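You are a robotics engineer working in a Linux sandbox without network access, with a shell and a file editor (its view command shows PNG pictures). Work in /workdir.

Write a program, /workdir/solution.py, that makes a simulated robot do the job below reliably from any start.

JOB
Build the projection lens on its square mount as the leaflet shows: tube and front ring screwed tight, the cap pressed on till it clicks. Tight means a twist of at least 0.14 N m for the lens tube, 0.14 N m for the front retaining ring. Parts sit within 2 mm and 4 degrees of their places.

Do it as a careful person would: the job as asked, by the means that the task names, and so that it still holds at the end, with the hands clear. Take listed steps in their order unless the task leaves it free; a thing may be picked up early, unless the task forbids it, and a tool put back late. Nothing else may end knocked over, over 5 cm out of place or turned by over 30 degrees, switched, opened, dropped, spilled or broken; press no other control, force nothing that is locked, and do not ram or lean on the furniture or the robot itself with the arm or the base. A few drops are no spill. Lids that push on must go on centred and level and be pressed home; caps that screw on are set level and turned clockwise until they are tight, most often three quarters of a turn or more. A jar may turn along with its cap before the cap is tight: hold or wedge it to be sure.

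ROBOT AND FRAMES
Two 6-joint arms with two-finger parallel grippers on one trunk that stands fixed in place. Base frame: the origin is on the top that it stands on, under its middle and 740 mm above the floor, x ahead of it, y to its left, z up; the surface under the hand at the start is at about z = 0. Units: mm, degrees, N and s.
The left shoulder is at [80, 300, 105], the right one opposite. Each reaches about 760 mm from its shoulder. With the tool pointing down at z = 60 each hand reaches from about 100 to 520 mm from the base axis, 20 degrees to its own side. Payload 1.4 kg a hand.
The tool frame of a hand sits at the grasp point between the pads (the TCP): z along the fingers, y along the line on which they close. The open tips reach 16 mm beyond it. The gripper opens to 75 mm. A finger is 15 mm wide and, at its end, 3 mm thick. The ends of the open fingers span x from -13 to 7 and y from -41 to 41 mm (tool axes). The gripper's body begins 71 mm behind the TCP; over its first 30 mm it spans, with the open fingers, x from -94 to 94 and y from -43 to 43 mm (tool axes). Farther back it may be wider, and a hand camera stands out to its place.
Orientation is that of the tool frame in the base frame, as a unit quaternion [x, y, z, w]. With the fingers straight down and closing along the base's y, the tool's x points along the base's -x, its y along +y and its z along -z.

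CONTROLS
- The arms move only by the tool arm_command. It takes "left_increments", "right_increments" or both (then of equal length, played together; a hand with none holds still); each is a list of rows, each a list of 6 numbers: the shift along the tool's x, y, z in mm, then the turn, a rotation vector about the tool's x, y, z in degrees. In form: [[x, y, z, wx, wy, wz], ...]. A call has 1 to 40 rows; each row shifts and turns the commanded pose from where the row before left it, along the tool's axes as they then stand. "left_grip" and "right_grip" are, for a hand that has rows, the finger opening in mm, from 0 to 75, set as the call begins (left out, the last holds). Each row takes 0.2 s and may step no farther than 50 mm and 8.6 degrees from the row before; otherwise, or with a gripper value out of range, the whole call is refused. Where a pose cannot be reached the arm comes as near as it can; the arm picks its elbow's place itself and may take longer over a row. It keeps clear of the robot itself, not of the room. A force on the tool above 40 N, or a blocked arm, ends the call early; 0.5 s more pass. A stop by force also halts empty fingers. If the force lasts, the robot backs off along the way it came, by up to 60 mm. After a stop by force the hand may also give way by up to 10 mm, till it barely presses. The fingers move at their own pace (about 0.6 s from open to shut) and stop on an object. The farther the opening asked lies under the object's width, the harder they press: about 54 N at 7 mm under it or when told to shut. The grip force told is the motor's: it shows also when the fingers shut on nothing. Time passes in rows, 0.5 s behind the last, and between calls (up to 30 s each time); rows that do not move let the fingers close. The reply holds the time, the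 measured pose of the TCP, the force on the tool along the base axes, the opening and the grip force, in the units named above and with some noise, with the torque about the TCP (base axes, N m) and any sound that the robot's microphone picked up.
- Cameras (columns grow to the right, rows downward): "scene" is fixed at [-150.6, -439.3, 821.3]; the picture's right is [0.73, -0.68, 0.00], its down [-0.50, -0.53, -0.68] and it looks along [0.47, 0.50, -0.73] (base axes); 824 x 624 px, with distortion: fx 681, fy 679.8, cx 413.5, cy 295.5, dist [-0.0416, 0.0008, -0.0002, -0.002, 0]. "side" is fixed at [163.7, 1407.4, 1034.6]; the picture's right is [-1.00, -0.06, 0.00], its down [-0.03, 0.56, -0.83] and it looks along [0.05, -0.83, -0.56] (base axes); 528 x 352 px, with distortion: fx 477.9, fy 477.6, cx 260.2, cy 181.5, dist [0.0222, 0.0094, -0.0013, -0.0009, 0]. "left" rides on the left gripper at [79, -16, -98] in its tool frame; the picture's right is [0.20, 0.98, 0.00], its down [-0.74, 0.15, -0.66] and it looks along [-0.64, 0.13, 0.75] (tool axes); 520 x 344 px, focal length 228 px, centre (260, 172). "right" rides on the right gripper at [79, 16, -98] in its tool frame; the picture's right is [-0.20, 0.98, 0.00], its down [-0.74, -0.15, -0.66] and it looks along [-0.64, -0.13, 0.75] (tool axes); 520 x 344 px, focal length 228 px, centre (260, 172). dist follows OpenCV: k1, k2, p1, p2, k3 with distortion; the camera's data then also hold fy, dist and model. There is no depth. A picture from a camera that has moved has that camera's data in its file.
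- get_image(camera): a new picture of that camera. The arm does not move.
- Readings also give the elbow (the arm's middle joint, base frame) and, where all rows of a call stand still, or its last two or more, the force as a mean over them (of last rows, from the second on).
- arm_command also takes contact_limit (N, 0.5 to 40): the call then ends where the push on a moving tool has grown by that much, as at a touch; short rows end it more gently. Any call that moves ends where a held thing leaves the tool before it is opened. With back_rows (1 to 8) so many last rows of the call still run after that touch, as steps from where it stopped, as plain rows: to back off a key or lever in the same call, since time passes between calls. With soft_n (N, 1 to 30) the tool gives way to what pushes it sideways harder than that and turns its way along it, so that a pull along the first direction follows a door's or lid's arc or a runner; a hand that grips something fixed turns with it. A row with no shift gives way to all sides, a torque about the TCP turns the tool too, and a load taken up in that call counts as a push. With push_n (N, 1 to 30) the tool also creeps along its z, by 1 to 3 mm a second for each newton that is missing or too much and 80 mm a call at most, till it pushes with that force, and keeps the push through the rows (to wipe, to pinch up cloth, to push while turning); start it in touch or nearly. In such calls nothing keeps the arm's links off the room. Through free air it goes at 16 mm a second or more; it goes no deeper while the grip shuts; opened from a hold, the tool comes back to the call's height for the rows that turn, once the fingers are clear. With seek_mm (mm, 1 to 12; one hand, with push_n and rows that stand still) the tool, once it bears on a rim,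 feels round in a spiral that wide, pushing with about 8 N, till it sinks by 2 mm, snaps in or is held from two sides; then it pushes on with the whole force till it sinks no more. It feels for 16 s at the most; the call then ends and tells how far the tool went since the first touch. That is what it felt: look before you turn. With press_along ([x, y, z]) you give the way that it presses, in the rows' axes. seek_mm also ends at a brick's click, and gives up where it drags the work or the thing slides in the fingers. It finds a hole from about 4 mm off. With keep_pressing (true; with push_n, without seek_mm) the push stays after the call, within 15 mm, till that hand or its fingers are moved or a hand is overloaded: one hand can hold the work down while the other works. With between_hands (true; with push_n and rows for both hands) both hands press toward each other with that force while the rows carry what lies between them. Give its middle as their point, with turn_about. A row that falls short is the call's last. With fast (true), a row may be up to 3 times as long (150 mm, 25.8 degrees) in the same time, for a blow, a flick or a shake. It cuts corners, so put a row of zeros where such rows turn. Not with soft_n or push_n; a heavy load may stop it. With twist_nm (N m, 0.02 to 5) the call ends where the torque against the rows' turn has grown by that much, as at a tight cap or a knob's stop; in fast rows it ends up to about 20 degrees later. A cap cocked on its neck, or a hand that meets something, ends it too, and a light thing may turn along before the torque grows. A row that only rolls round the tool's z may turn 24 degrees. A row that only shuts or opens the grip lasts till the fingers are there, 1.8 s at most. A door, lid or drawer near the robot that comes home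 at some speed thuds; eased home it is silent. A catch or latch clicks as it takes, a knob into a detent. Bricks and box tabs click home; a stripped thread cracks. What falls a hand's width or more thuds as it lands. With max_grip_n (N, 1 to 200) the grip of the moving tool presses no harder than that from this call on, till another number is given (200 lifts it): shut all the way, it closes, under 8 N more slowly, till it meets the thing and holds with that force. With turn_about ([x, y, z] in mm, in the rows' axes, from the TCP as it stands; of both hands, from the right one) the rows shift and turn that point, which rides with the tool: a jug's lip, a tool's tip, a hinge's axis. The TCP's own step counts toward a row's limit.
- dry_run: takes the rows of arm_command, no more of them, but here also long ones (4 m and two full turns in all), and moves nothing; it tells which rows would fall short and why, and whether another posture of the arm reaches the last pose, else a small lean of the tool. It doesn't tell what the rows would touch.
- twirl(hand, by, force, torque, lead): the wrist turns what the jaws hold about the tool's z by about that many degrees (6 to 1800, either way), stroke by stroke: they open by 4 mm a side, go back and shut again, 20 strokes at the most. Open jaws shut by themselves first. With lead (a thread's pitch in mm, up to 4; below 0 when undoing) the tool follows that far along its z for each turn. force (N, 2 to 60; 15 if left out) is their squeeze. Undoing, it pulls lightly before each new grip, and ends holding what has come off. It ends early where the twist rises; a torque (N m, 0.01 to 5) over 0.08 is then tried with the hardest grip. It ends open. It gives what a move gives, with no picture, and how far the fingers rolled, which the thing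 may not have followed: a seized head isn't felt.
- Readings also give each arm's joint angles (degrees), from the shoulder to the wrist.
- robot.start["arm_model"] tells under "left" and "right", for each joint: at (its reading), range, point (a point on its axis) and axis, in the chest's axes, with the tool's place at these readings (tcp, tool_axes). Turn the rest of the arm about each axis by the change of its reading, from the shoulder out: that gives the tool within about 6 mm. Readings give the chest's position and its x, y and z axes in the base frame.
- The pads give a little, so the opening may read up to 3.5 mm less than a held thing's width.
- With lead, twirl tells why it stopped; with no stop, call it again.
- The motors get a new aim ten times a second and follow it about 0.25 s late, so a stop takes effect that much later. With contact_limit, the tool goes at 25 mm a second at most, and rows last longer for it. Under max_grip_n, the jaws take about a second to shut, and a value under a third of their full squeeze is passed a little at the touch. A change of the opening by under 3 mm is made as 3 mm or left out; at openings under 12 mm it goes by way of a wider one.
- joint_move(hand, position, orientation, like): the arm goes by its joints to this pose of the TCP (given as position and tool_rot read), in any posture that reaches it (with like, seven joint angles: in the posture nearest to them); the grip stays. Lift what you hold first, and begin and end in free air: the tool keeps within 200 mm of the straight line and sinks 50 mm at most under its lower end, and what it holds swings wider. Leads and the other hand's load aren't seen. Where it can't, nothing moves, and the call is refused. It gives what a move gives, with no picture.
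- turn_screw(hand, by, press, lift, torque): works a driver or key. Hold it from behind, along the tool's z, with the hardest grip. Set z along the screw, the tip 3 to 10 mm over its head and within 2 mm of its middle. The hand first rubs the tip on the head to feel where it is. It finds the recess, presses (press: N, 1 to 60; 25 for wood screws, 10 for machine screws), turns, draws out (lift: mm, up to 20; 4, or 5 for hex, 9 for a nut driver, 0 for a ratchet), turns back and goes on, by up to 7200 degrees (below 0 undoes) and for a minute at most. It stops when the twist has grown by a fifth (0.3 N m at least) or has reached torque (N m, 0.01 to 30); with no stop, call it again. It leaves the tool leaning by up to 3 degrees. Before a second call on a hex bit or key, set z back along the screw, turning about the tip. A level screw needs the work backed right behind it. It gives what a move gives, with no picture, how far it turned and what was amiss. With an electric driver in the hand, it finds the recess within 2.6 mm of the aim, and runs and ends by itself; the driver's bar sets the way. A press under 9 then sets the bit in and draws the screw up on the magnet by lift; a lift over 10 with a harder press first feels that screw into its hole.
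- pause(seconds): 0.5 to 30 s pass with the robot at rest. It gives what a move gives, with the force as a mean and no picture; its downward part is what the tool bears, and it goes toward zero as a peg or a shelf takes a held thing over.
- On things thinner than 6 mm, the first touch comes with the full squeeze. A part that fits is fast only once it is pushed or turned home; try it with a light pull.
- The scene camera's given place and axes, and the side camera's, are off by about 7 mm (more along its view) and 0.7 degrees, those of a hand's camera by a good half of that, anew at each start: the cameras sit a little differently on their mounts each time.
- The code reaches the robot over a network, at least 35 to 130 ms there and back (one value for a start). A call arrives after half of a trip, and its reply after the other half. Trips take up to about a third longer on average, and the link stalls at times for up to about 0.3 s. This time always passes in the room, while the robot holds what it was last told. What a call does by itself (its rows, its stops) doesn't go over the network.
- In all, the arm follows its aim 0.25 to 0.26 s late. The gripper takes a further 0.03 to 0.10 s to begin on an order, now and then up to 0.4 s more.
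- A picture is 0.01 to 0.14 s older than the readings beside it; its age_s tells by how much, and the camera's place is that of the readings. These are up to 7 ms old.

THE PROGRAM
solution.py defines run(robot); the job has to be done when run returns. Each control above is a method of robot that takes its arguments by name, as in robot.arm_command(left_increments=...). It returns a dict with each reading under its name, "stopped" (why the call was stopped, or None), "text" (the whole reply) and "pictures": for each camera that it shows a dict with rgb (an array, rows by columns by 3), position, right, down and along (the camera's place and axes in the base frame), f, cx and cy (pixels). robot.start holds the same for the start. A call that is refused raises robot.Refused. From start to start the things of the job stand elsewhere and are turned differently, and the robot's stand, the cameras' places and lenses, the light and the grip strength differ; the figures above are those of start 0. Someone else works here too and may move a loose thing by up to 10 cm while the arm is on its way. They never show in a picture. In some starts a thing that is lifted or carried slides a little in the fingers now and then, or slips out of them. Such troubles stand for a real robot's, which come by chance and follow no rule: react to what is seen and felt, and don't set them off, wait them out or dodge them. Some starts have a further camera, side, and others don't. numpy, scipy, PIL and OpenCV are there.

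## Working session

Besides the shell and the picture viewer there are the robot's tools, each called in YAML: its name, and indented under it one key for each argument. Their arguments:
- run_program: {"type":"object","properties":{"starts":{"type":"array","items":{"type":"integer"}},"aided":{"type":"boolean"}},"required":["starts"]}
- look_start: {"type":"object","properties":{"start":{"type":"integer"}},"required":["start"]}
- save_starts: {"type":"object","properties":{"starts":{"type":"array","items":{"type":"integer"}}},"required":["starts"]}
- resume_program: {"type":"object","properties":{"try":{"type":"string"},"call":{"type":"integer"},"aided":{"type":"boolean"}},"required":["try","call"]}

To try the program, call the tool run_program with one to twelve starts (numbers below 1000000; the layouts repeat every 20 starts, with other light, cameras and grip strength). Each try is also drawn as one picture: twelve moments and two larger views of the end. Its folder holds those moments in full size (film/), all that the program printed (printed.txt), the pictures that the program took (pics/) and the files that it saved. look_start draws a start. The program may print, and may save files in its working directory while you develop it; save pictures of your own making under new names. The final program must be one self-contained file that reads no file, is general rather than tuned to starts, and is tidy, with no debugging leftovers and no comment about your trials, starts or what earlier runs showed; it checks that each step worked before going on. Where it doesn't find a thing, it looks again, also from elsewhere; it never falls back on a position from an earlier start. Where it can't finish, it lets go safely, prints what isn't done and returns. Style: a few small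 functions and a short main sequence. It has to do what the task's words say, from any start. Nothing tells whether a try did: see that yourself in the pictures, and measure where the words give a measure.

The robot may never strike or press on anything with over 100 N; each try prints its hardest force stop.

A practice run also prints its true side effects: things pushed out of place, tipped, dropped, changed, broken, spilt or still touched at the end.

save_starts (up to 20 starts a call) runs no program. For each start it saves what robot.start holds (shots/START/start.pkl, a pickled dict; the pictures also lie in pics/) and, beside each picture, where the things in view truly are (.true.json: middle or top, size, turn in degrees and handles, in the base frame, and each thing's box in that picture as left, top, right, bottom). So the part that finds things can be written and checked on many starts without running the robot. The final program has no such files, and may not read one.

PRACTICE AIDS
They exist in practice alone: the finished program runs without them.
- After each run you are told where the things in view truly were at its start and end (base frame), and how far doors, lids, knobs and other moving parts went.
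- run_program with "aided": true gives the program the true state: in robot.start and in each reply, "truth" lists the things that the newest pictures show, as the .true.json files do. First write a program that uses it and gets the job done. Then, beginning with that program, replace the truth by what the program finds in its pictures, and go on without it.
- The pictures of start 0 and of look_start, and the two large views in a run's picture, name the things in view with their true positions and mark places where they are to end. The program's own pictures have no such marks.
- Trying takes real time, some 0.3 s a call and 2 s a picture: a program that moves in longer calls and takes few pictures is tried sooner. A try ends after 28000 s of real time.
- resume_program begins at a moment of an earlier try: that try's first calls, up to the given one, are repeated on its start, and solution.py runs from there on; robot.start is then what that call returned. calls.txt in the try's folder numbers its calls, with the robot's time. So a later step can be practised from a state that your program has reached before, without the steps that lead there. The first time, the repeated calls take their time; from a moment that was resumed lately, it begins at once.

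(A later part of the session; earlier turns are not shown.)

```bash
cd /workdir && cat src/d_arm.py src/e_parts.py
```

```text
# ---------------------------------------------------------------- arms

class Arm:
    """One arm, moved and read in true poses.

    Its readings are off by a zero error in each joint, and its camera sits a little off its
    stated place. Both are learnt from pictures of the fixture and of the finger tips.
    """

    def __init__(self, robot, side):
        self.robot, self.side = robot, side
        model, chest = robot.start["arm_model"][side], np.array(robot.start["chest position"])
        self.home = np.radians(model["at"])[JOINTS]
        self.limits = np.radians(model["range"])[JOINTS].T
        self.points = np.array(model["point"])[JOINTS] + chest
        self.spins = np.array(model["axis"])[JOINTS]
        self.spins /= norm(self.spins, axis=1, keepdims=True)
        self.tool = (np.array(model["tcp"]) + chest,
                     Rotation.from_matrix(np.array(model["tool_axes"]).T).as_matrix())
        self.base = flat(self.points[0])
        self.errors = np.zeros(12)  # joint zeros, camera turn, base shift
        self.doubt = np.diag(np.square([1.6 * DEG] * 6 + [0.25 * DEG] * 3 + [15, 15, 1.5]))
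        self.load = None  # the part in the hand and its pose in the tool frame
        self.take(robot.start)
        self.aim = self.joints.copy()
        self.stated_camera = compose(inverse(self.forward(self.joints)[:2]),
                                     camera_pose(robot.start["pictures"][side]))
        self.camera_shifts = []
        self.learn_camera(robot.start["pictures"][side])

    def forward(self, joints):
        """The tool's pose, and the point and axis of each joint."""
        pose, points, spins = (np.zeros(3), np.eye(3)), [], []
        for point, spin, angle in zip(self.points, self.spins, joints - self.home):
            points.append(pose[0] + pose[1] @ point)
            spins.append(pose[1] @ spin)
            axes = turn(spin * angle)
            pose = compose(pose, (point - axes @ point, axes))
        return *compose(pose, self.tool), np.array(points), np.array(spins)

    def solve(self, pose, joints, rounds=30):
        """The joint angles for a pose, and how far they miss it."""
        for _ in range(rounds):
            place, axes, points, spins = self.forward(joints)
            miss = np.r_[pose[0] - place, 200 * turn_between(axes, pose[1])]
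            if norm(miss) < 0.02:
                break
            slope = np.hstack([np.cross(spins, place - points), 200 * spins])
            step = np.linalg.solve(slope @ slope.T + 20 * np.eye(6), slope @ miss)
            joints = joints + step * min(1, 0.5 / np.abs(step).max())
        return joints, norm(miss)

    def nearest(self, pose, near, margin=1.5):
        """The readings at which the tool truly comes nearest to a pose, and whether it gets there."""
        joints, miss = self.solve((pose[0] - self.errors[9:], pose[1]), near + self.errors[:6])
        joints = joints - self.errors[:6]
        allowed = np.clip(joints, self.limits[0] + margin * DEG, self.limits[1] - margin * DEG)
        return allowed, miss < 0.5 and np.array_equal(allowed, joints)

    def joints_for(self, pose, margin=1.5):
        """The readings at which the tool truly has this pose, or None if it can't get there."""
        near = self.home.copy()
        near[0], near[5] = self.swing(pose[0]) * self.spins[0, 2], self.roll(pose) * self.spins[5, 2]
        joints, reached = self.nearest(pose, near, margin)
        return joints if reached else None

    def roll(self, pose):
        return wrap(heading(np.cross(pose[1][:, 1], Z)) - self.swing(pose[0]))

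    def swing(self, point):
        return heading(point - self.base)

    def pose_at(self, joints):
        place, axes = self.forward(joints + self.errors[:6])[:2]
        return place + self.errors[9:], axes

    @property
    def pose(self):
        return self.pose_at(self.joints)

    @property
    def camera(self):
        """The camera's pose in the tool frame."""
        shift = np.median(self.camera_shifts, 0) if self.camera_shifts else 0
        axes = turn(self.errors[6:9])
        return FINGER_TIP * [1, 0, 1] + axes @ (self.stated_camera[0] + shift - FINGER_TIP * [1, 0, 1]), \
            axes @ self.stated_camera[1]

    def take(self, reply):
        read = (np.array(reply[self.side + "_position"]),
                Rotation.from_quat(reply[self.side + "_tool_rot"]).as_matrix())
        self.joints = self.solve(read, np.radians(reply[self.side + "_joint angles"])[JOINTS])[0]
        self.width = reply[self.side + "_width"]
        self.reply = reply

    def rows(self, path):
        """The rows that lead the command through a list of joint angles."""
        poses = [self.forward(joints)[:2] for joints in [self.aim, *path]]
        steps = [compose(inverse(a), b) for a, b in zip(poses, poses[1:])]
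        return [[*map(float, shift), *map(float, turn_between(np.eye(3), axes) / DEG)]
                for shift, axes in steps]

    def in_short_steps(self, path):
        counts = [int(max(norm(row[:3]) / 45, norm(row[3:]) / 8)) + 1 for row in self.rows(path)]
        return [joints for start, end, count in zip([self.aim, *path], path, counts)
                for joints in np.linspace(start, end, count + 1)[1:]]

    def can_take(self, path):
        """Whether the robot's own body leaves room for these postures."""
        return "every row is in reach" in self.robot.dry_run(**{self.side + "_increments": self.rows(path)})["text"]

    def follow(self, path, grip=None, **options):
        """Plays a path, till its end or till the twist asked for is reached."""
        path = self.in_short_steps(path)
        if grip is not None:
            options[self.side + "_grip"] = float(grip)
        for first in range(0, len(path), 40):
            piece = path[first:first + 40]
            self.take(self.robot.arm_command(**{self.side + "_increments": self.rows(piece)}, **options))
            stopped = self.reply["stopped"]
            self.aim = self.joints.copy() if stopped or "out of reach" in self.reply["text"] else piece[-1]
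            if stopped and "torque grew" in stopped:
                return
            if stopped:
                raise Trouble(stopped)

    def path(self, *poses, step=30.0, start=None):
        """Joint angles that lead the tool straight through these poses, but round the arm's base."""
        joints, path = self.aim if start is None else start, []
        for pose in poses:
            last, goal = self.pose_at(joints), self.joints_for(pose)
            if goal is None:
                raise Trouble("a pose is out of reach")
            least = min(220, *(norm(flat(end[0] - self.base)) for end in (last, pose)))
            count = int(max(norm(pose[0] - last[0]) / step, norm(goal - joints) / (7 * DEG))) + 1
            for share in np.arange(1, count + 1) / count:
                place = last[0] + share * (pose[0] - last[0])
                place += flat(place - self.base) * max(0, least / norm(flat(place - self.base)) - 1)
                blend = joints + share * (goal - joints)
                near, axes = self.pose_at(blend)
                path.append(self.nearest((place, turn(Z * (self.swing(place) - self.swing(near))) @ axes), blend)[0])
            joints = goal
        return path

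    def go(self, *poses, step=30.0, **options):
        self.follow(self.path(*poses, step=step), **options)

    def start_afresh(self):
        """Counts the next moves from where the tool has come to hang in free air."""
        self.aim = self.joints.copy()

    def shake(self, joints, size=1.0):
        """A dying shake about these joint angles: it leaves no joint held off by friction."""
        return [joints + SHAKE * size * (-1) ** k * (1 - k / 20) for k in range(21)]

    def settle(self, pose, within=1.0, grip=None):
        """Brings the tool to rest at a pose in free air."""
        for _ in range(3):
            path = self.path(pose)
            self.follow(path + self.shake(path[-1]), grip)
            self.start_afresh()
            if norm((self.pose[0] - pose[0]) * [1, 1, 0.5]) < within:
                break

    def descend(self, pose, step=3.0, press=0.0, free=0.0):
        """Creeps straight down to a pose, steering back onto the line after each step.

        Less than free above the pose, where something may guide it, it steers only when it is
        well off. With press, it leans on what it meets by aiming that much deeper, and eases off
        again. Tells how high it came to rest.
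        """
        depth, lead = self.pose[0][2] - pose[0][2], np.zeros(6)
        for _ in range(40):
            height, off = self.pose[0][2] - pose[0][2], norm(flat(self.pose[0] - pose[0]))
            if depth <= -(press or 8) or height - depth > 12 or (not press and height < 0.5):
                break
            if off > 12:
                raise Trouble("the hand is pushed aside")
            if height > free or off > 1.3:
                lead += 0.6 * (self.nearest(shifted(pose, height * Z), self.joints)[0] - self.joints)
            depth -= step if press else min(max(step, height / 2), height)
            self.follow([np.clip(self.nearest(shifted(pose, depth * Z), self.joints)[0] + lead, *self.limits)])
            LOG('  desc', depth, self.pose[0] - pose[0], turn_between(pose[1], self.pose[1]) / DEG, np.array(self.reply[self.side + '_force']))
        height = self.pose[0][2] - pose[0][2]
        if press:
            self.ease()
        return height

    def ease(self):
        """Takes the strain off whatever the tool leans on."""
        self.follow([self.joints.copy()])

    def grip(self, width, force=None):
        options = {} if force is None else {"max_grip_n": force}
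        self.follow([self.aim], width, **options)

    def look(self):
        picture = self.robot.get_image(camera=self.side)["pictures"][self.side]
        if self.width > 45:
            self.learn_camera(picture)
        return View(picture, compose(self.pose, self.camera))

    def learn_camera(self, picture):
        """Finds the camera's place on the hand from where it sees the two finger tips."""
        view = View(picture, self.stated_camera)
        tips = np.array([(FINGER_TIP + Y * self.width / 2) * [1, way, 1] for way in (1, -1)])
        seen = [finger_tip(view, pixel) for pixel in view.project(tips)]
        if seen[0] is None or seen[1] is None:
            return
        shift = np.zeros(3)
        for _ in range(4):
            pixels = view.project(tips - shift)
            slope = np.stack([(view.project(tips - shift - axis) - pixels).ravel() for axis in (X, Y, Z)], 1)
            miss = (seen - pixels).ravel()
            shift = shift + np.linalg.lstsq(slope, miss, rcond=None)[0]
        if norm(miss) < 2.2 and norm(shift) < 30:
            self.camera_shifts.append(shift)

    def learn_joints(self, fit, mount):
        """Corrects the arm's errors so that the fixture is seen where it stands."""
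        place, axes, points, spins = self.forward(self.joints + self.errors[:6])
        points, spins = np.vstack([points, [place] * 3]) + self.errors[9:], np.vstack([spins, axes.T])
        slope = np.hstack([np.vstack([np.cross(spins, fit.pose[0] - points).T, spins.T]), np.eye(6, 3)])
        miss = np.r_[mount[0] - fit.pose[0], turn_between(fit.pose[1], mount[1])]
        noise = (np.linalg.inv(fit.information + 1e-6 * np.eye(6))
                 + np.diag(np.square([1.0] * 3 + [0.2 * DEG] * 3)))
        gain = self.doubt @ slope.T @ np.linalg.inv(slope @ self.doubt @ slope.T + noise)
        self.errors = self.errors + gain @ miss
        self.doubt = self.doubt - gain @ slope @ self.doubt


# ---------------------------------------------------------------- parts

@dataclass(frozen=True)
class Look:
    shade: tuple  # weights of red, green and blue that set a part off from the table
    tint: tuple   # how much redder and bluer than the table it is


@dataclass(eq=False)
class Part:
    """A round part: its shape, its look, and how it is held and seated."""

    name: str
    walls: list   # radius, foot and top of each outer wall
    look: Look
    hold: float   # height above its foot at which the fingers bite
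    rest: float   # height of its foot where it is let go on the lens
    home: float   # height of its foot in the finished lens
    rim: float = 0.0   # on bare metal, which shows by its rim alone: the rim's inner radius
    bore: float = 0.0  # height of the edge of its dark opening
    wall: float = 0.0  # on rubber, which is taken by its wall: the wall's thickness

    @property
    def shade(self):
        return np.float32(self.look.shade)

    @property
    def radius(self):
        return max(radius for radius, _, _ in self.walls)

    @property
    def height(self):
        return self.walls[-1][2]

    @property
    def thickness(self):
        """How thick it is between the fingers."""
        return self.wall or 2 * self.walls[-1][0]

    @property
    def opening(self):
        return min(self.thickness + (16 if self.wall else 22), 75)

    def tipped(self, pose, tip, level):
        """A pose of it, turned about the point of its axis at this height."""
        axes = turn(tip) @ pose[1]
        return pose[0] + level * (pose[1][:, 2] - axes[:, 2]), axes

    def middle(self, pose):
        return pose[0] + pose[1][:, 2] * self.height / 2

    def outline(self, eye):
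        """Points, tangents and outward directions of its edges, as seen from a point."""
        if self.rim:
            return joined([arc(self.radius, self.height, 1), arc(self.rim, self.height, -1)])
        return self.silhouette(eye)

    def silhouette(self, eye):
        points, tangents, outward = joined([edge for wall in self.walls for edge in wall_outline(wall, eye)])
        sight = (points - eye) / norm(points - eye, axis=1, keepdims=True)
        probes = (points + 0.3 * outward)[:, None] + np.arange(-70, 70)[:, None] * sight[:, None]
        off_axis, level = norm(probes[..., :2], axis=-1), probes[..., 2]
        free = ~np.any([(off_axis < radius) & (level > foot) & (level < top)
                        for radius, foot, top in self.walls], (0, 2))
        return points[free], tangents[free], outward[free]

    def lying(self, spot, yaw):
        """Its pose on its side, with its top toward yaw."""
        slope = (self.radius - self.walls[-1][0]) / (0.8 * self.height)
        axes = turn(Z * yaw) @ turn(Y * (np.pi / 2 + slope))
        return spot + Z * (self.radius - 0.3 * slope * self.height) - axes[:, 2] * self.height / 2, axes


class CloseUp:
    """A part as it shows from near by: with its opening, and bare metal against any backdrop."""

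    def __init__(self, part):
        self.part, self.shade = part, part.shade * (not part.rim)

    def outline(self, eye):
        openings = [arc(BORE, self.part.bore, -1)] if self.part.bore else []
        return joined([self.part.silhouette(eye), *openings])


class Fixture:
    """The pale plate that holds the mount."""

    shade = BRIGHT

    @staticmethod
    def outline(eye=None):
        along = np.linspace(-1, 1, 20)[:, None]
        sides = [(sign * out, side) for sign in (1, -1) for out, side in ((X, Y), (Y, X))]
        points = [out * (PLATE @ np.abs(out)) + along * side * (PLATE @ side - 9) + PLATE * Z
                  for out, side in sides]
        return (np.vstack(points), np.repeat([side for _, side in sides], len(along), 0),
                np.repeat([out for out, _ in sides], len(along), 0))


def joined(edges):
    return [np.vstack(column) for column in zip(*edges)]


def arc(radius, level, way, count=48):
    angles = np.arange(count) * 2 * np.pi / count
    radial = np.stack([np.cos(angles), np.sin(angles), 0 * angles], 1)
    return radius * radial + level * Z, np.cross(Z, radial), way * radial


def wall_outline(wall, eye):
    """The pieces of a cylinder's silhouette."""
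    radius, foot, top = wall
    edges = []
    for level, way in ((foot, -1), (top, 1)):
        points, tangents, radial = arc(radius, level, 1)
        shown = (radial @ eye > radius) != (way * (eye[2] - level) > 0)
        edges.append((points[shown], tangents[shown], (radial + way * Z)[shown] / 2 ** 0.5))
    if norm(eye[:2]) > 1.2 * radius:
        levels = np.arange(foot + 2, top - 1, 3.0)[:, None]
        for way in (1, -1):
            radial = turn(Z * (heading(eye) + way * np.arccos(radius / norm(eye[:2])))) @ X + 0 * levels
            edges.append((radius * radial + levels * Z, Z + 0 * radial, radial))
    return edges


BLACK, METAL = Look((-0.4, -0.4, -0.4), (0, 0)), Look((0.33, 0.33, 0.33), (0, 0))
BLUE = Part("blue lens cell", [(16.65, 4, 15)], Look((-1, 0, 0.6), (-0.3, 0.45)), 11.5, 19.5, 19.5, bore=9.4)
SPACER = Part("spacer ring", [(17.05, 4, 16)], METAL, 12.5, 30.5, 30.5, rim=13.75, bore=12)
GOLD = Part("gold lens cell", [(16.65, 4, 17)], Look((0.6, 0, -1), (0.25, -0.6)), 13.5, 42.5, 42.5, bore=11.6)
STOP = Part("aperture stop", [(16.8, 4, 13)], BLACK, 9.5, 55.5, 55.5)
RED = Part("red lens cell", [(16.6, 4, 14)], Look((0.6, -1, 0), (0.95, 0)), 10.5, 64.5, 64.5, bore=8.6)
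TUBE = Part("lens tube", [(24.5, 0, 13.3), (21.1, 13.3, 63)], BLACK, 28, 19.5, 15.5)
GRIP = Part("ribbed grip ring", [(25.2, 0, 26)], Look((-1, 0.6, 0), (-0.35, -0.25)), 20, 66.5, 29, wall=4.5)
FRONT = Part("front retaining ring", [(24.1, 0, 20)], METAL, 10, 76, 72, rim=21.15)
CAP = Part("orange dust cap", [(27.35, 0, 12)], Look((0.6, 0, -1), (0.45, -0.5)), 8, 86, 85)
CELLS = [BLUE, SPACER, GOLD, STOP, RED]
PARTS = [*CELLS, TUBE, GRIP, FRONT, CAP]
```

```bash
cd /workdir && cat src/f_find.py src/g_bench.py
```

```text
# ---------------------------------------------------------------- finding

def find_fixture(view, guess, slack):
    spread = [slack / 2] * 3 + [0.12 * slack * DEG] * 3
    return track(view, Fixture, slide(view, Fixture, [guess], slack)[0], spread)


def search_fixture(view):
    """The fixture's pose, if it shows whole anywhere in a picture."""
    points, _, outward = Fixture.outline()
    spots = [(score, (spot, axes)) for axes in map(turn, np.arange(-90, 90, 10)[:, None] * DEG * Z)
             for score, spot in likely_spots(view, (points - 2 * outward) @ axes.T,
                                             (points + 3 * outward) @ axes.T, BRIGHT, 1)]
    for _, pose in sorted(spots, key=lambda pair: -pair[0])[:4]:
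        fit = track(view, Fixture, pose, [15] * 3 + [4 * DEG] * 3)
        if fit.match > 0.9:
            return flat(fit.pose[0]), turn(Z * heading(fit.pose[1][:, 0]))
    return None


def has_colour(view, part, pose):
    """Whether the picture has the part's colour just inside its outline."""
    points, _, outward = (edge[:48] if part.rim else edge for edge in edges_at(view, part, pose))
    inner, outer = (np.median(view.read(view.project(points + way * outward)[None])[0], 0)
                    for way in (-1.7, 6))
    ratio = np.log((inner.clip(0) + 10) / (outer.clip(0) + 10))
    tint, wanted = ratio[[0, 2]] - ratio[1], np.array(part.look.tint)
    if wanted.any():
        return norm(tint) > 0.2 and abs(wrap(heading(tint) - heading(wanted))) < 36 * DEG
    return norm(tint) < 0.12 and (ratio.mean() > 0 if part.rim else ratio.mean() < -0.55)


def find_part(view, part, poses, slack):
    """The part's fit near one of these poses, or None if it isn't there."""
    fit = best(track(view, part, pose, [6, 6, 3, 0.005, 0.005, 0.2], (6, 4, 3, 2, 1.5))
               for pose in slide(view, part, poses, slack)[:5] if has_colour(view, part, pose))
    return fit if fit and fit.match > 0.55 and has_colour(view, part, fit.pose) else None


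def search_part(view, part):
    """Every fit of a part, standing or lying, anywhere in a picture."""
    radius = part.walls[-1][0]
    inner, outer = (arc(radius + way, part.height, 1)[0] for way in (-1.5, 3))
    if part.rim:
        outer = np.vstack([outer, arc(part.rim - 2.5, part.height, 1)[0]])
    fits = [find_part(view, part, [(spot, np.eye(3))], 7.5)
            for _, spot in likely_spots(view, inner, outer, part.shade, 4)]
    if part is TUBE:
        inner = np.vstack([arc(size, radius, 1)[0] for size in (8, 18, 28)])
        fits += [find_part(view, part, [part.lying(spot, yaw) for yaw in np.arange(0, 360, 20) * DEG], 15)
                 for _, spot in likely_spots(view, inner, arc(55, radius, 1)[0], part.shade, 6)]
    return [fit for fit in fits if fit]


# ---------------------------------------------------------------- the bench

class Bench:
    """What is known of the table: the fixture, the lens built so far and the loose parts."""

    def __init__(self, robot):
        self.robot = robot
        self.arms = [Arm(robot, side) for side in ("left", "right")]
        self.mount = None
        self.loose = list(PARTS)
        self.seen = {}  # the fit of each loose part that has been found
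        self.top = np.array([0, 0, 23.0])  # the middle of the lens's top, in the fixture's frame

    @property
    def builder(self):
        return self.nearest_arms(self.mount[0])[0]

    @property
    def built(self):
        return [part for part in PARTS if part not in self.loose]

    def nearest_arms(self, point):
        return sorted(self.arms, key=lambda arm: norm(point - arm.base))

    def notice(self, view):
        """Notes where a picture shows the loose parts."""
        for part in self.loose:
            least = max(0.68, self.seen[part].match - 0.15 if part in self.seen else 0)
            fits = [fit for fit in search_part(view, part)
                    if fit.match > least and norm(flat(part.middle(fit.pose)) - self.mount[0]) > 45]
            if fits:
                self.seen[part] = best(fits)

    def obstacles(self, but):
        """Upright blocks with round corners: x, y, half length, half width, radius, top."""
        x, y = self.mount[0][:2]
        blocks = [[0, 0, 0, 0, 65, 120], [x, y, *PLATE[:2], 0, PLATE[2]], [x, y, 34, 34, 0, 14]]
        if but not in self.seen or not is_on_lens(self.seen[but].pose):
            blocks.append([x, y, 0, 0, 26, self.top[2]])
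        for part, fit in self.seen.items():
            place, axes = fit.pose
            for level in (0.2, 0.8) if part is not but else ():
                top = 2 * part.radius if is_lying(fit.pose) else max(place[2], 0) + part.height
                blocks.append([*(place + axes[:, 2] * level * part.height)[:2], 0, 0, part.radius, top])
        return np.array(blocks)

    def gaps(self, points, but=None):
        """How far each point is from the nearest thing on the table."""
        blocks = self.obstacles(but)
        across = norm(np.maximum(np.abs(points[:, None, :2] - blocks[:, :2]) - blocks[:, 2:4], 0), axis=2)
        return np.hypot(np.maximum(across - blocks[:, 4], 0),
                        np.maximum(points[:, None, 2] - blocks[:, 5], 0)).min(1)

    def clearance(self, pose, width, but=None):
        """How far the hand keeps from the table and from everything but the part it is after."""
        points, radii = hand_balls(pose, width)
        above = np.where(radii > 12, points[:, 2], points[:, 2] + 14)
        return (np.minimum(self.gaps(points, but), above) - radii).min()

    def intrusion(self, pose, width):
        """How far the hand reaches into the space behind the fixture, where the leaflet stands."""
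        points, radii = hand_balls(pose, width)
        return max(0, (points[:, 0] + radii - 0.3 * points[:, 2]).max() - self.mount[0][0] - 130)


def hand_balls(pose, width):
    half = HAND[:, :3] + width * HAND[:, 4:] * Y
    return pose[0] + np.vstack([half, half * [1, -1, 1]]) @ pose[1].T, np.tile(HAND[:, 3], 2)


def is_on_lens(pose):
    return pose[0][2] > 14 and not is_lying(pose)


def is_lying(pose):
    return lean(pose[1]) > 45 * DEG


# ---------------------------------------------------------------- getting about

def raised(arm, pose, level):
    """The pose at another height, tipped outward as little as the wrist needs."""
    outward = turn(Z * arm.swing(pose[0])) @ X
    for tip in np.arange(0, 60, 3) * DEG:
        tipped = flat(pose[0]) + level * Z, turn(np.cross(outward, Z) * tip) @ pose[1]
        if arm.joints_for(tipped, 5) is not None:
            return tipped
    raise Trouble("a place is out of reach")


def headroom(bench, arm, pose):
    """How far the hand and what it holds keep from everything."""
    room = bench.clearance(pose, arm.width)
    if arm.load:
        part, held = arm.load
        place, axes = compose(pose, held)
        rims = place + np.vstack([arc(part.radius, level, 1, 12)[0] for level in (0, part.height)]) @ axes.T
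        room = min(room, bench.gaps(rims).min(), rims[:, 2].min() - 12)
    return room


def travel(bench, arm, goal, grip=None):
    """Up, across and down to a pose, no higher than is safe."""
    arm.start_afresh()
    here = arm.pose
    for level in range(55 if arm.load else 100, 175, 12):
        ends = [raised(arm, pose, max(level, pose[0][2])) for pose in (here, goal)]
        across = arm.path(ends[1], step=15, start=arm.joints_for(ends[0]))
        if min(headroom(bench, arm, arm.pose_at(joints)) for joints in across) > 20:
            break
    LOG('  travel', arm.side, level, goal[0])
    arm.go(*ends, goal, grip=grip)


def stand_by(arm, swing=-15, roll=0, reach=200):
    """Lifts the hand high over the table; swing and roll count toward the other arm."""
    inward = -np.sign(arm.base[1]) * DEG
    goal = arm.base + turn(Z * inward * swing) @ X * reach, pointing_down(inward * (swing + roll))
    goal, here = raised(arm, goal, 160), arm.pose
    if norm(goal[0] - here[0]) > 20 or norm(turn_between(here[1], goal[1])) > 0.2:
        arm.start_afresh()
        arm.go(raised(arm, here, max(here[0][2], 140)), goal)


def call_on(bench, arm):
    """Makes room for an arm."""
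    for other in bench.arms:
        if other is not arm:
            stand_by(other)


# ---------------------------------------------------------------- looking

def tour(bench, arms):
    """Pictures of the whole table, from one place after another."""
    for arm in arms:
        call_on(bench, arm)
        for swing, roll, reach in LOOKOUTS:
            stand_by(arm, swing, roll, reach)
            yield arm.look()


def locate_fixture(bench):
    for arm in bench.arms:
        stand_by(arm)
    scene = View(bench.robot.get_image(camera="scene")["pictures"]["scene"])
    for view in chain([scene], tour(bench, bench.arms)):
        bench.mount = search_fixture(view)
        if bench.mount:
            return
    raise Trouble("the fixture was not found")


def calibrate(bench, arm):
    """Looks at the fixture from several sides to learn the arm's errors."""
    views = tour(bench, [arm])
    while next(views, None) and len(arm.camera_shifts) < 3:
        pass
    swing, distance = arm.swing(bench.mount[0]), norm(bench.mount[0] - arm.base)
    place, slack = arm.base + turn(Z * swing) @ X * min(distance + 10, 400), 36
    for roll in np.array([0, 40, -40, 15]) * DEG / (1 if distance < 450 else 2):
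        arm.go(raised(arm, (place, pointing_down(swing + roll)), 115))
        fit = find_fixture(arm.look(), bench.mount, slack)
        LOG('cal', arm.side, fit.match, fit.pose[0] - bench.mount[0])
        if fit.match > 0.6:
            arm.learn_joints(fit, bench.mount)
            slack = 10
    if slack > 10:
        raise Trouble(f"the {arm.side} hand does not see the fixture")


def look_for(bench, parts, arms):
    """Looks round till these parts are found."""
    views = tour(bench, arms)
    while any(part not in bench.seen for part in parts) and (view := next(views, None)):
        bench.notice(view)
```

```bash
cd /workdir && cat src/h_moves.py
```

```text
# ---------------------------------------------------------------- planning

def grasps(arm, part, place, pitches, farther=0):
    """Poses of the tool for taking a part, each with its cost."""
    axis = place[1][:, 2]
    point = place[0] + (part.hold + farther) * axis
    if is_lying(place):
        turns = [(heading(axis) + end, spin) for end in (0, np.pi) for spin in (0, -0.3, 0.3)]
    else:
        turns = [(arm.swing(point) + roll * DEG, 0) for roll in range(-105, 106, 15)]
    for (yaw, spin), pitch, side in product(turns, pitches, (-1, 1) if part.wall else (0,)):
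        axes = turn(axis * spin) @ pointing_down(yaw, pitch * DEG)
        bite = point + side * (part.radius - part.wall / 2) * axes[:, 1]
        yield abs(pitch) / 3 + 20 * abs(spin), (bite - axes @ BITE, axes)


def workable(bench, arm, part, options):
    """Of pairs (cost, pose), the poses that the arm reaches with the hand clear, the best first."""
    ranked = []
    for cost, pose in options:
        clear = bench.clearance(pose, part.opening, part)
        roll = abs(arm.roll(pose)) / DEG
        if clear > 1 and roll < 125:
            ranked.append((cost + roll / 20 - min(clear, 14) + bench.intrusion(pose, 75) / 2, pose))
    for _, pose in sorted(ranked, key=lambda pair: pair[0]):
        ends = [arm.joints_for(shifted(pose, up * Z), 4) for up in (hover(part), -8)]
        if ends[0] is not None and ends[1] is not None and arm.can_take(ends):
            yield pose


def hover(part):
    """How far over its grasp the hand stops to look at a part."""
    return part.height - part.hold + 28


def holding(held, foot, yaw):
    """The tool's pose that stands the held part upright on a point."""
    axis = held[1][:, 2]
    axes = pointing_down(yaw, np.arctan2(axis[0], -axis[2]))
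    return foot - axes @ held[0], axes


def yaw_over_lens(bench, part, held):
    """The builder's yaw for bringing a part down on the lens, or None if it can't do so."""
    arm = bench.builder
    for yaw in arm.swing(bench.mount[0]) + np.array([0, 45, -45, 90, -90]) * DEG:
        high, low = (holding(held, bench.mount[0] + level * Z, yaw) for level in (bench.top[2] + 18, part.rest - 8))
        if arm.joints_for(high, 4) is not None and arm.joints_for(low, 4) is not None:
            return yaw
    return None


def free_spots(bench, part, arms):
    """Open places on the table within easy reach of these arms, the best first."""
    spots = GRID[::10, ::10].reshape(-1, 3)
    room = bench.gaps(spots, part) - part.radius
    cost = (0.04 * norm(spots - bench.seen[part].pose[0], axis=1) - np.minimum(room, 50)
            + np.maximum(spots[:, 0] - bench.mount[0][0] - 60, 0) + 1000 * (room < 20)
            + np.maximum(np.abs(spots[:, 1] - bench.mount[0][1]) - 380, 0))
    for arm in arms:
        cost += 0.5 * np.maximum(np.abs(norm(spots - arm.base, axis=1) - 305) - 65, 0)
    return spots[np.argsort(cost)[:40:3]]


def set_downs(bench, arm, part, held, lying):
    """Poses of the tool for putting a held part where it is easier to take, the best first."""
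    spots = free_spots(bench, part, [arm] if lying else [arm, bench.builder])
    rests = [(rank, part.lying(spot, yaw) if lying else (spot, turn(Z * yaw)))
             for rank, spot in enumerate(spots) for yaw in np.arange(0, 360, 20) * DEG]
    for pose in workable(bench, arm, part, [(rank, compose(rest, inverse(held))) for rank, rest in rests]):
        if not lying or next(workable(bench, arm, part, tipping_grasps(arm, part, compose(pose, held))), None):
            yield pose


def tipping_grasps(arm, part, place):
    """Grasps that lean over a lying part's top so far that it can be stood up."""
    return [(cost, pose) for cost, pose in grasps(arm, part, place, (-50, -47, 41, 44))
            if pose[1][:, 2] @ place[1][:, 2] < 0]


def plans(bench, part):
    """Ways to bring a part on: the arm, its hold, and where it sets it down if not on the lens."""
    place = bench.seen[part].pose
    if not is_lying(place):
        call_on(bench, bench.builder)
        for grasp in workable(bench, bench.builder, part, grasps(bench.builder, part, place, (0, -10, 10))):
            held = compose(inverse(grasp), place)
            if yaw_over_lens(bench, part, held) is not None:
                yield bench.builder, held, None
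    for tipping, arm in product((True, False) if is_lying(place) else (False,), bench.nearest_arms(place[0])):
        call_on(bench, arm)
        options = (tipping_grasps(arm, part, place) if tipping else
                   grasps(arm, part, place, (0, -10, 10, -20, 20, -30), 8 * is_lying(place)))
        for grasp in workable(bench, arm, part, options):
            held = compose(inverse(grasp), place)
            for goal in set_downs(bench, arm, part, held, is_lying(place) and not tipping):
                yield arm, held, goal


# ---------------------------------------------------------------- handling

def approach(bench, part):
    """Brings a hand over a part, wherever it now is, and tells the plan that it is there for."""
    for _ in range(4):
        look_for(bench, [part], bench.nearest_arms(bench.mount[0]))
        if part not in bench.seen:
            continue
        place, plan = bench.seen[part].pose, next(plans(bench, part), None)
        if plan is None:
            del bench.seen[part]
            continue
        arm, held, _ = plan
        over = shifted(compose(place, inverse(held)), hover(part) * Z)
        LOG('plan', part.name, arm.side, place[0], is_lying(place), 'roll', wrap(heading(np.cross(over[1][:, 1], Z)) - arm.swing(over[0])) / DEG, 'lean', 180 - lean(over[1]) / DEG, plan[2] and plan[2][0])
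        travel(bench, arm, over, grip=75)
        arm.settle(over, 4)
        if is_on_lens(place) or is_still_there(bench, arm, part, held):
            return plan
    raise Trouble(f"the {part.name} was not found within reach")


def is_still_there(bench, arm, part, held):
    """Looks at a part from close by; tells whether it can be taken as planned."""
    view, place = arm.look(), bench.seen.pop(part).pose
    KEEP('pick', part, arm, view, place)
    bench.notice(view)
    fit = find_part(view, part, [place], 15)
    if fit and (part not in bench.seen or fit.match > bench.seen[part].match - 0.02):
        bench.seen[part] = fit
    if part not in bench.seen:
        LOG('  gone', TRUE(part))
        return False
    now = bench.seen[part].pose
    LOG('  look', bench.seen[part].match, now[0] - place[0], turn_between(place[1], now[1]) / DEG, TRUE(part))
    grasp = compose(now, inverse(held))
    return (norm(now[0] - place[0]) < 20 and norm(turn_between(place[1], now[1])) < 12 * DEG
            and bench.clearance(grasp, part.opening, part) > 0 and arm.joints_for(grasp) is not None)


def pick(bench, arm, part, held):
    place = bench.seen.pop(part).pose
    grasp = compose(place, inverse(held))
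    arm.settle(shifted(grasp, (hover(part) - 13) * Z), 2.5, grip=part.opening)
    arm.descend(grasp, step=5)
    arm.grip(0, 10 if part.wall else 35 if part is TUBE else 20)
    LOG('  grip', arm.width, arm.pose[0] - grasp[0])
    if abs(arm.width - part.thickness) > 3.5:
        raise Trouble(f"the fingers did not close on the {part.name}")
    place = place[0] + grasp[1][:, 1] * (grasp[1][:, 1] @ (arm.pose[0] - grasp[0])), place[1]
    arm.load = part, compose(inverse(arm.pose), place)
    arm.go(shifted(grasp, 28 * Z))


def look_at_load(arm):
    """Finds how the part sits in the fingers; gives the picture."""
    part, held = arm.load
    if abs(arm.width - part.thickness) > 3.5:
        raise Trouble(f"the {part.name} has left the fingers")
    view = arm.look()
    KEEP('held', part, arm, view, held)
    near, spread = view.moved(arm.camera), [3, 0.4, 1.5, 0.005, 0.03, 0.001]
    fit = track(near, CloseUp(part), held, spread)
    slid = best(track(near, CloseUp(part), part.tipped(shifted(held, x * X + z * Z), tip * Y, part.hold), spread)
                for x, z, tip in product((0, -6, 6), (0, 5, -4), (0, -0.15, 0.15, -0.3, 0.3)))
    if slid.match > fit.match + 0.12:
        LOG('  SLID', fit.match)
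        fit = slid
    LOG('  held', arm.width, fit.match, held[0], fit.pose[0] - held[0], turn_between(held[1], fit.pose[1]) / DEG, TRUE(part))
    arm.load = part, fit.pose
    return view


def let_go(arm, part, opening):
    """Opens the fingers and draws them straight up, clear of the part."""
    arm.grip(opening)
    arm.load = None
    arm.go(raised(arm, arm.pose, arm.pose[0][2] + hover(part)), step=10)


def put_down(bench, arm, goal):
    part, held = arm.load
    travel(bench, arm, shifted(goal, 14 * Z))
    arm.settle(shifted(goal, 14 * Z), 5)
    height = arm.descend(goal, step=4, press=7, free=6)
    bench.seen[part] = Fit(compose(goal, held), None, 0.0)
    let_go(arm, part, part.opening)
    LOG('  put', height, bench.seen[part].pose[0])


def fetch(bench, part):
    """Gets a part into the builder's hand, by way of other places on the table if need be."""
    for _ in range(5):
        arm, held, goal = approach(bench, part)
        pick(bench, arm, part, held)
        if goal is None:
            return
        put_down(bench, arm, goal)
    raise Trouble(f"the {part.name} could not be brought within reach")
```

```bash
cd /workdir && cat src/i_build.py
```

```text
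# ---------------------------------------------------------------- building

def sight_fixture(bench, view):
    fit = find_fixture(view, bench.mount, 9)
    if fit.match < 0.4:
        raise Trouble("the fixture does not show")
    return fit


def line_up(bench, part):
    """Holds a part just over the lens; gives the fixture's pose as the hand's camera sees it, and the yaw."""
    arm = bench.builder
    for tries, lift in enumerate((18, 10, 10, 10)):
        yaw = yaw_over_lens(bench, part, arm.load[1])
        if yaw is None:
            break
        over = holding(arm.load[1], bench.mount[0] + (bench.top[2] + lift) * Z, yaw)
        if norm(flat(arm.pose[0] - over[0])) > 12 or norm(turn_between(arm.pose[1], over[1])) > 8 * DEG:
            travel(bench, arm, over)
        arm.settle(over, 1.5 if tries else 3)
        fit = sight_fixture(bench, look_at_load(arm))
        foot, axes = compose(inverse(fit.pose), compose(arm.pose, arm.load[1]))
        if tries and norm(foot[:2]) < 3.5 and lean(axes) < 4 * DEG:
            LOG('  plate', fit.match, fit.pose[0] - bench.mount[0], 'seen', foot, 'yaw', (yaw - arm.swing(bench.mount[0])) / DEG)
            return fit.pose, yaw
        arm.learn_joints(fit, bench.mount)
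    raise Trouble(f"the {part.name} sits badly in the fingers")


def seat(bench, part):
    """Lowers the held part onto the lens and lets it go; where it catches, tries again a little aside."""
    arm = bench.builder
    for aside in (0 * X, X, Y, -X, -Y):
        fixture, yaw = line_up(bench, part)
        spot = (1 if part is TUBE else 0.7) * flat(bench.top) + 1.3 * aside + part.rest * Z
        goal = holding(arm.load[1], fixture[0] + fixture[1] @ spot, yaw)
        height = arm.descend(goal, press=7, free=4.5)
        LOG('  height', height, arm.pose[0] - goal[0])
        KEEP('down', part, arm, arm.look(), goal)
        LOG('  down', TRUE(part))
        if height < max(7, bench.top[2] - part.rest - 9):
            return let_go(arm, part, part.thickness + 12)
        arm.go(shifted(arm.pose, 14 * Z), step=5)
    raise Trouble(f"the {part.name} does not go down")


def look_at_lens(bench, part):
    """A picture of the lens from over the part that belongs on top, with its pose in the fixture's frame."""
    arm = bench.builder
    bench.top[2] = max(bench.top[2], part.rest + part.height)
    call_on(bench, arm)
    facing = bench.mount[0], pointing_down(arm.swing(bench.mount[0]))
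    travel(bench, arm, raised(arm, facing, bench.top[2] + 42), grip=75)
    view = arm.look()
    fixture = sight_fixture(bench, view).pose
    KEEP('after', part, arm, view, fixture)
    return view.moved(compose(inverse(fixture), (view.eye, view.axes)))


def fit_on_lens(view, part, level, spots, tips):
    """The best fit of a part on the lens, from these spots and leaning these ways."""
    spread = [3, 3, 1, *[0.15 if len(tips) > 1 else 0.005] * 2, 0.001]
    poses = [part.tipped((spot + (level + 12 * norm(tip)) * Z, np.eye(3)), tip, part.height / 2)
             for spot, tip in product(spots, tips)]
    return best(track(view, CloseUp(part), pose, spread, (4, 3, 2, 2, 1.5)) for pose in poses)


def sits_right(bench, view, part, level):
    """Whether a part stands level on the lens with its foot at this height."""
    fit = fit_on_lens(view, part, level, flat(bench.top) + 1.5 * AROUND, [0 * X])
    leaning = fit_on_lens(view, part, level, [flat(bench.top)], 0.2 * AROUND)
    LOG('  after', part.name, fit.match, fit.pose[0] - level * Z, leaning.match, lean(leaning.pose[1]) / DEG, has_colour(view, part, fit.pose), TRUE(part))
    if fit.match < (0.35 if part is GRIP else 0.6) or norm(fit.pose[0] - level * Z) > (3.2 if part in CELLS else 5):
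        return False
    if lean(leaning.pose[1]) > 6 * DEG and leaning.match > fit.match + 0.11:
        return False
    bench.top[:2] = np.clip(fit.pose[0][:2], -2, 2) if part in CELLS else 0
    return True


def track_down(bench, view, part):
    """Finds a part that is not in its place: perched on the lens, or else on the table."""
    levels = np.arange(part.home + 2, bench.top[2] + 2, 8)[:1 if part in CELLS else None]
    fit = best(fit_on_lens(view, part, level, 6 * AROUND, 0.2 * AROUND) for level in levels)
    LOG('  NOT SEATED', part.name, fit.match, fit.pose[0], lean(fit.pose[1]) / DEG)
    if fit.match < 0.65:
        look_for(bench, [part], bench.nearest_arms(bench.mount[0]))
    if part not in bench.seen:
        bench.seen[part] = Fit((bench.mount[0] + part.middle(fit.pose) - part.height / 2 * Z, np.eye(3)), None, 0)


def take_stock(bench):
    """Looks how far the lens is built, and where the parts are that should be on it."""
    view = look_at_lens(bench, bench.loose[0])
    while True:
        part = bench.loose[0]
        if part not in bench.seen:
            if sits_right(bench, view, part, part.home if part is GRIP else part.rest):
                bench.loose.pop(0)
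                break
            track_down(bench, view, part)
        if is_on_lens(bench.seen[part].pose) or not bench.built or bench.built[-1] not in CELLS:
            break
        bench.loose.insert(0, bench.built[-1])
    bench.top[2] = max([23] + [part.home + part.height for part in bench.built])


def twist(arm):
    return arm.reply[arm.side + "_torque"][2]


def screw_tight(bench, part):
    """Turns a part clockwise, stroke by stroke, till the twist is well over what is asked."""
    arm, level = bench.builder, part.rest + part.height - (8 if part is TUBE else 10)
    swing, idle, turned = arm.swing(bench.mount[0]), [], 0

    def at(roll, up=0):
        axes = pointing_down(swing + roll * DEG)
        return bench.mount[0] + (level - min(turned / 290, 4) + up) * Z - axes @ BITE, axes

    travel(bench, arm, at(90, 25), grip=70)
    for _ in range(12):
        arm.settle(at(90), 1.5)
        arm.grip(0, 38)
        if abs(arm.width - part.thickness) > 3.5:
            raise Trouble(f"the fingers did not close on the {part.name}")
        arm.follow([arm.nearest(at(roll, -2), arm.joints_for(at(roll, -2)))[0] for roll in range(85, -91, -5)], twist_nm=0.22)
        roll = arm.roll(arm.pose) / DEG
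        if arm.reply["stopped"]:
            for roll in np.arange(roll - 2, -95, -2):
                arm.go(at(roll, -1))
                LOG('   step', roll, twist(arm))
                if twist(arm) > np.median(idle or [0.1]) + 0.33:
                    break
        else:
            idle.append(twist(arm))
        tight = twist(arm) > np.median(idle or [0.1]) + 0.33
        turned += 90 - roll
        LOG('  stroke', turned, twist(arm), arm.width, arm.pose[0] - at(0)[0])
        arm.ease()
        arm.grip(70)
        if tight:
            return arm.go(raised(arm, arm.pose, arm.pose[0][2] + 35))
        arm.go(at(90))
    raise Trouble(f"the {part.name} does not get tight")


def press_home(bench, part):
    """Presses a part down with the finger tips till it clicks."""
    arm = bench.builder
    axes = pointing_down(arm.swing(bench.mount[0]) + np.pi / 2)
    touch = bench.mount[0] + (part.rest + part.height + FINGER_TIP[2]) * Z, axes
    travel(bench, arm, shifted(touch, 8 * Z), grip=20)
    arm.settle(shifted(touch, 8 * Z), 2)
    clicked = False
    for depth in range(0, 80, 4):
        arm.go(shifted(touch, -depth * Z))
        force = arm.reply[arm.side + "_force"][2]
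        LOG('  press', depth, force, arm.pose[0] - touch[0])
        clicked = "snap" in arm.reply["text"]
        if clicked or force > 35:
            break
    arm.go(raised(arm, touch, touch[0][2] + 25))
    if not clicked:
        raise Trouble(f"the {part.name} did not click")


def recover(bench):
    """Sets down whatever a hand still holds, and takes the hands up."""
    for arm in bench.arms:
        if arm.load and abs(arm.width - arm.load[0].thickness) < 3.5:
            part, held = arm.load
            bench.seen[part] = Fit(compose(arm.pose, held), None, 0.0)
            goal = next(set_downs(bench, arm, part, held, False), None)
            if goal:
                put_down(bench, arm, goal)
        arm.load = None
        arm.grip(75)
        stand_by(arm)


def insist(step, bench, *arguments):
    """Tries a step, and tries again after a trouble."""
    for tries_left in range(3, -1, -1):
        try:
            return step(bench, *arguments)
        except Trouble as trouble:
            LOG('TROUBLE', trouble)
            recover(bench)
            if not tries_left:
                raise


def add(bench, part):
    """Builds the lens up to this part, making good whatever goes wrong on the way."""
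    for _ in range(6):
        try:
            fetch(bench, bench.loose[0])
            seat(bench, bench.loose[0])
        except Trouble as trouble:
            LOG('TROUBLE', trouble)
            KEEP('trouble', bench.loose[0], bench.builder, bench.builder.look(), None)
            LOG('   ', TRUE(bench.loose[0]))
            recover(bench)
        insist(take_stock, bench)
        if part in bench.built:
            return
    raise Trouble(f"the {bench.loose[0].name} could not be put on")


def run(robot):
    bench = Bench(robot)
    LOG('bench', bench)
    locate_fixture(bench)
    for arm in bench.nearest_arms(bench.mount[0])[::-1]:
        calibrate(bench, arm)
    look_for(bench, PARTS, bench.nearest_arms(bench.mount[0]))
    for part in PARTS:
        add(bench, part)
        if part in (TUBE, FRONT):
            insist(screw_tight, bench, part)
            sits_right(bench, look_at_lens(bench, part), part, part.home)
    insist(press_home, bench, CAP)
    sits_right(bench, look_at_lens(bench, CAP), CAP, CAP.home)
    recover(bench)
```

```bash
cd /workdir && cat src/a_base.py src/b_const.py src/c_view.py
```

```text
"""Builds the projection lens on its square mount, step by step as the leaflet shows.

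All lengths are in mm. A pose is a pair (position, rotation matrix) in the base frame. The pose
of a part is the middle of its foot, with its own z along its axis.
"""
from copy import copy
from dataclasses import dataclass
from itertools import chain, product

import cv2
import numpy as np
from scipy.spatial.transform import Rotation

X, Y, Z = np.eye(3)
DEG = np.pi / 180
norm = np.linalg.norm


class Trouble(Exception):
    """A step did not work."""


def turn(vector):
    return cv2.Rodrigues(np.asarray(vector, float))[0]


def turn_between(start, end):
    return Rotation.from_matrix(end @ start.T).as_rotvec()


def heading(vector):
    return np.arctan2(vector[1], vector[0])


def wrap(angle):
    return (angle + np.pi) % (2 * np.pi) - np.pi


def flat(vector):
    return vector * [1, 1, 0]


def pointing_down(yaw, pitch=0.0):
    """Tool axes with the camera looking toward yaw; a positive pitch lifts the camera."""
    return turn(Z * yaw) @ np.diag([-1.0, 1.0, -1.0]) @ turn(Y * pitch)


def lean(axes):
    return np.arccos(np.clip(axes[2, 2], -1, 1))


def shifted(pose, shift):
    return pose[0] + shift, pose[1]


def compose(outer, inner):
    return outer[0] + outer[1] @ inner[0], outer[1] @ inner[1]


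def inverse(pose):
    return -pose[1].T @ pose[0], pose[1].T


BRIGHT = np.ones(3, np.float32) / 3
PLATE = np.array([45.35, 52.43, 8.0])  # half length, half width and height of the fixture's plate
BORE = 10.8  # radius of the opening in a cell
AROUND = np.array([0 * X] + [turn(Z * way * DEG) @ X for way in range(0, 360, 60)])
GRID_STEP = 2.5
GRID = np.stack(np.meshgrid(np.arange(30, 620, GRID_STEP), np.arange(-680, 680, GRID_STEP), [0.0]), -1)[:, :, 0]
EDGE_NOISE = 0.5  # px
JOINTS = [0, 1, 3, 4, 5, 6]
FINGER_TIP = np.array([6.7, 2.0, 16.0])
SHAKE = np.array([0.9, 1.2, -1.2, 1.8, 1.2, 1.5]) * DEG
BITE = np.array([0, 0, 12.0])  # the point between the fingers that is set on a part's axis
LOOKOUTS = [  # swing, roll and reach of the hand
    (65, 80, 270), (45, 80, 270), (20, 80, 270), (0, 100, 260), (-5, 30, 250), (25, -60, 270),
    (5, -100, 260), (-18, -80, 230)]
HAND = np.array([  # balls round one half of the hand: x, y, z, radius, share of the opening in y
    [-3, 2, 10, 6, 0.5], [-12, 6, -15, 12, 0.5], [-25, 12, -38, 18, 0.5], [-25, 15, -58, 18, 0.5],
    [-55, 15, -58, 18, 0.5], [-80, 15, -62, 16, 0.5], [-82, 35, -72, 14, 0], [-18, 35, -72, 14, 0],
    [-44, 0, -110, 30, 0], [-44, 0, -168, 72, 0], [84, 16, -105, 20, 0]])


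# ---------------------------------------------------------------- pictures

class View:
    """A picture with the pose of its camera."""

    def __init__(self, picture, pose=None):
        self.rgb = cv2.GaussianBlur(picture["rgb"].astype(np.float32), (0, 0), 0.7)
        self.eye, self.axes = pose or camera_pose(picture)
        self.focal = np.array([picture["f"], picture.get("fy", picture["f"])])
        self.centre = np.array([picture["cx"], picture["cy"]]) - 0.5
        self.dist = picture.get("dist")

    def moved(self, pose):
        """The same picture with its camera's pose given anew."""
        view = copy(self)
        view.eye, view.axes = pose
        return view

    def project(self, points):
        local = (points - self.eye) @ self.axes
        spot = np.clip(local[..., :2] / np.maximum(local[..., 2:], 1e-3), -1.5, 1.5)
        if self.dist is not None:
            k1, k2, p1, p2, k3 = self.dist
            x, y = spot[..., 0], spot[..., 1]
            r = x * x + y * y
            gain = 1 + r * (k1 + r * (k2 + r * k3))
            spot = np.stack([x * gain + 2 * p1 * x * y + p2 * (r + 2 * x * x),
                             y * gain + 2 * p2 * x * y + p1 * (r + 2 * y * y)], -1)
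        return spot * self.focal + self.centre

    def inside(self, pixels):
        return np.all((pixels > 2) & (pixels < np.array(self.rgb.shape[1::-1]) - 3), -1)

    def read(self, pixels):
        """The colours at an array of pixels of shape (n, m, 2)."""
        return cv2.remap(self.rgb, pixels.astype(np.float32), None, cv2.INTER_CUBIC,
                         borderMode=cv2.BORDER_REPLICATE)

    def plan(self, level):
        """The picture laid flat on the table's grid at a height, and where it holds."""
        pixels = self.project(GRID + level * Z)
        steep = norm(GRID - flat(self.eye), axis=-1) < 1.7 * self.eye[2]
        return self.read(pixels), self.inside(pixels) & steep


def camera_pose(picture):
    axes = np.array([picture["right"], picture["down"], picture["along"]]).T
    return np.array(picture["position"], float), Rotation.from_matrix(axes).as_matrix()


def find_edges(view, points, tangents, outward, shade, reach):
    """Near each point of an outline, where the shade drops on the way out; with no shade, any change."""
    pixels = view.project(points)
    normals = (view.project(points + 0.1 * tangents) - pixels)[:, ::-1] * [1, -1]
    normals /= norm(normals, axis=1, keepdims=True) + 1e-9
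    normals *= np.sign(np.sum(normals * (view.project(points + 0.1 * outward) - pixels), 1))[:, None]
    steps = np.arange(-reach - 1, reach + 1.01, 0.5)
    profile = view.read(pixels[:, None] + steps[:, None] * normals[:, None])
    change, steps = profile[:, :-2] - profile[:, 2:], steps[2:-2]
    drop = change @ shade if shade.any() else 0.6 * norm(change, axis=-1)
    before, here, after = drop[:, :-2], drop[:, 1:-1], drop[:, 2:]
    peaks = np.maximum(here, 0) * (here > before) * (here >= after)
    at = np.arange(len(points)), np.argmax(peaks * np.exp(-0.5 * (steps / reach) ** 2), 1)
    bend = np.minimum(before[at] - 2 * here[at] + after[at], -1e-6)
    shift = steps[at[1]] + np.clip(0.25 * (before[at] - after[at]) / bend, -0.5, 0.5)
    return normals, shift, peaks[at] * view.inside(pixels)


@dataclass
class Fit:
    pose: tuple
    information: np.ndarray
    match: float


def track(view, shape, pose, spread, reaches=(6, 4, 3, 2, 2, 1.5)):
    """Moves a pose till the shape's outline lies on the edges of the picture.

    spread is how far the pose may be off: three shifts and three turns, along the base axes.
    """
    prior, moved = np.diag(1 / np.square(spread)), np.zeros(6)
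    for reach in reaches:
        points, tangents, outward = edges_at(view, shape, pose)
        normals, shift, strength = find_edges(view, points, tangents, outward, shape.shade, reach)
        pixels = view.project(points)
        slope = np.stack([np.sum((view.project(points + 0.1 * axis) - pixels) * normals, 1) * 10
                          for axis in (X, Y, Z)], 1)
        slope = np.hstack([slope, np.cross(points - pose[0], slope)])
        clear = np.clip(strength / max(4.0, 0.4 * np.percentile(strength, 70)), 0, 1) ** 2
        step = np.zeros(6)
        for scale in reach * np.array([1, 0.5, 0.3, 0.22, 0.22]):
            weight = clear / (1 + ((shift - slope @ step) / scale) ** 2) ** 2 / EDGE_NOISE ** 2
            information = slope.T @ (slope * weight[:, None])
            step = np.linalg.solve(information + prior, slope.T @ (weight * shift) - prior @ moved)
        moved += step
        pose = pose[0] + step[:3], turn(step[3:]) @ pose[1]
    return Fit(pose, information, float(np.mean(clear * (np.abs(shift - slope @ step) < 0.7))))


def best(fits):
    return max(fits, key=lambda fit: fit.match, default=None)


def edges_at(view, shape, pose):
    points, tangents, outward = shape.outline(pose[1].T @ (view.eye - pose[0]))
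    return pose[0] + points @ pose[1].T, tangents @ pose[1].T, outward @ pose[1].T


def slide(view, shape, poses, slack):
    """These poses, each slid over the table by up to slack to where it fits best; the best first."""
    steps = np.arange(-slack, slack + 1, 1.5)
    shifts = np.stack(np.meshgrid(steps, steps, [0.0]), -1).reshape(-1, 1, 3)
    tries = []
    for pose in poses:
        points, _, outward = edges_at(view, shape, pose)
        inner, outer = (view.read(view.project(shifts + points + way * outward)) @ shape.shade
                        for way in (-1.7, 2.0))
        scores = np.clip(inner - outer, -10, 40).mean(1)
        tries.append((scores.max(), shifted(pose, shifts[scores.argmax(), 0])))
    return [pose for _, pose in sorted(tries, key=lambda pair: -pair[0])]


def likely_spots(view, inner, outer, shade, count):
    """The places on the table where a level ring of points stands out most from the one round it."""
    plan, seen = view.plan(inner[0, 2])
    kernel = np.zeros((61, 61), np.float32)
    for points, sign in ((inner, 1), (outer, -1)):
        cells = np.rint(points / GRID_STEP).astype(int) + 30
        np.add.at(kernel, (cells[:, 1], cells[:, 0]), sign / len(points))
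    scores = cv2.GaussianBlur(cv2.filter2D(plan @ shade, -1, kernel), (0, 0), 0.7) * seen
    peaks = (scores == cv2.dilate(scores, np.ones((13, 13)))) & (scores > 4)
    order = np.argsort(-scores[peaks])[:count]
    return list(zip(scores[peaks][order], GRID[peaks][order]))


def finger_tip(view, guess):
    """The pixel of the dark finger's point near a guess, or None if its backdrop isn't plain."""
    corner = guess.astype(int) - [25, 22]
    patch = view.rgb[corner[1]:corner[1] + 50, corner[0]:corner[0] + 50] @ BRIGHT
    patch = cv2.resize(patch, None, fx=4, fy=4, interpolation=cv2.INTER_CUBIC)
    level = (np.percentile(patch[-30:], 12) + np.median(patch[:80])) / 2
    labels = cv2.connectedComponents((patch < level).astype(np.uint8))[1]
    rows, columns = np.nonzero(labels == 1 + np.argmax(np.bincount(labels[-1], minlength=2)[1:]))
    if len(rows) == 0 or rows.min() < 16:
        return None
    top, middle = rows.min(), columns[rows < rows.min() + 6].mean()
    around = patch[top - 16:top - 8, max(0, int(middle) - 20):int(middle) + 20]
    if np.ptp(around) > 0.25 * level or abs(around.mean() / np.median(patch[:80]) - 1) > 0.2:
        return None
    return corner + np.array([middle + 0.5, top]) / 4 - 0.5
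```

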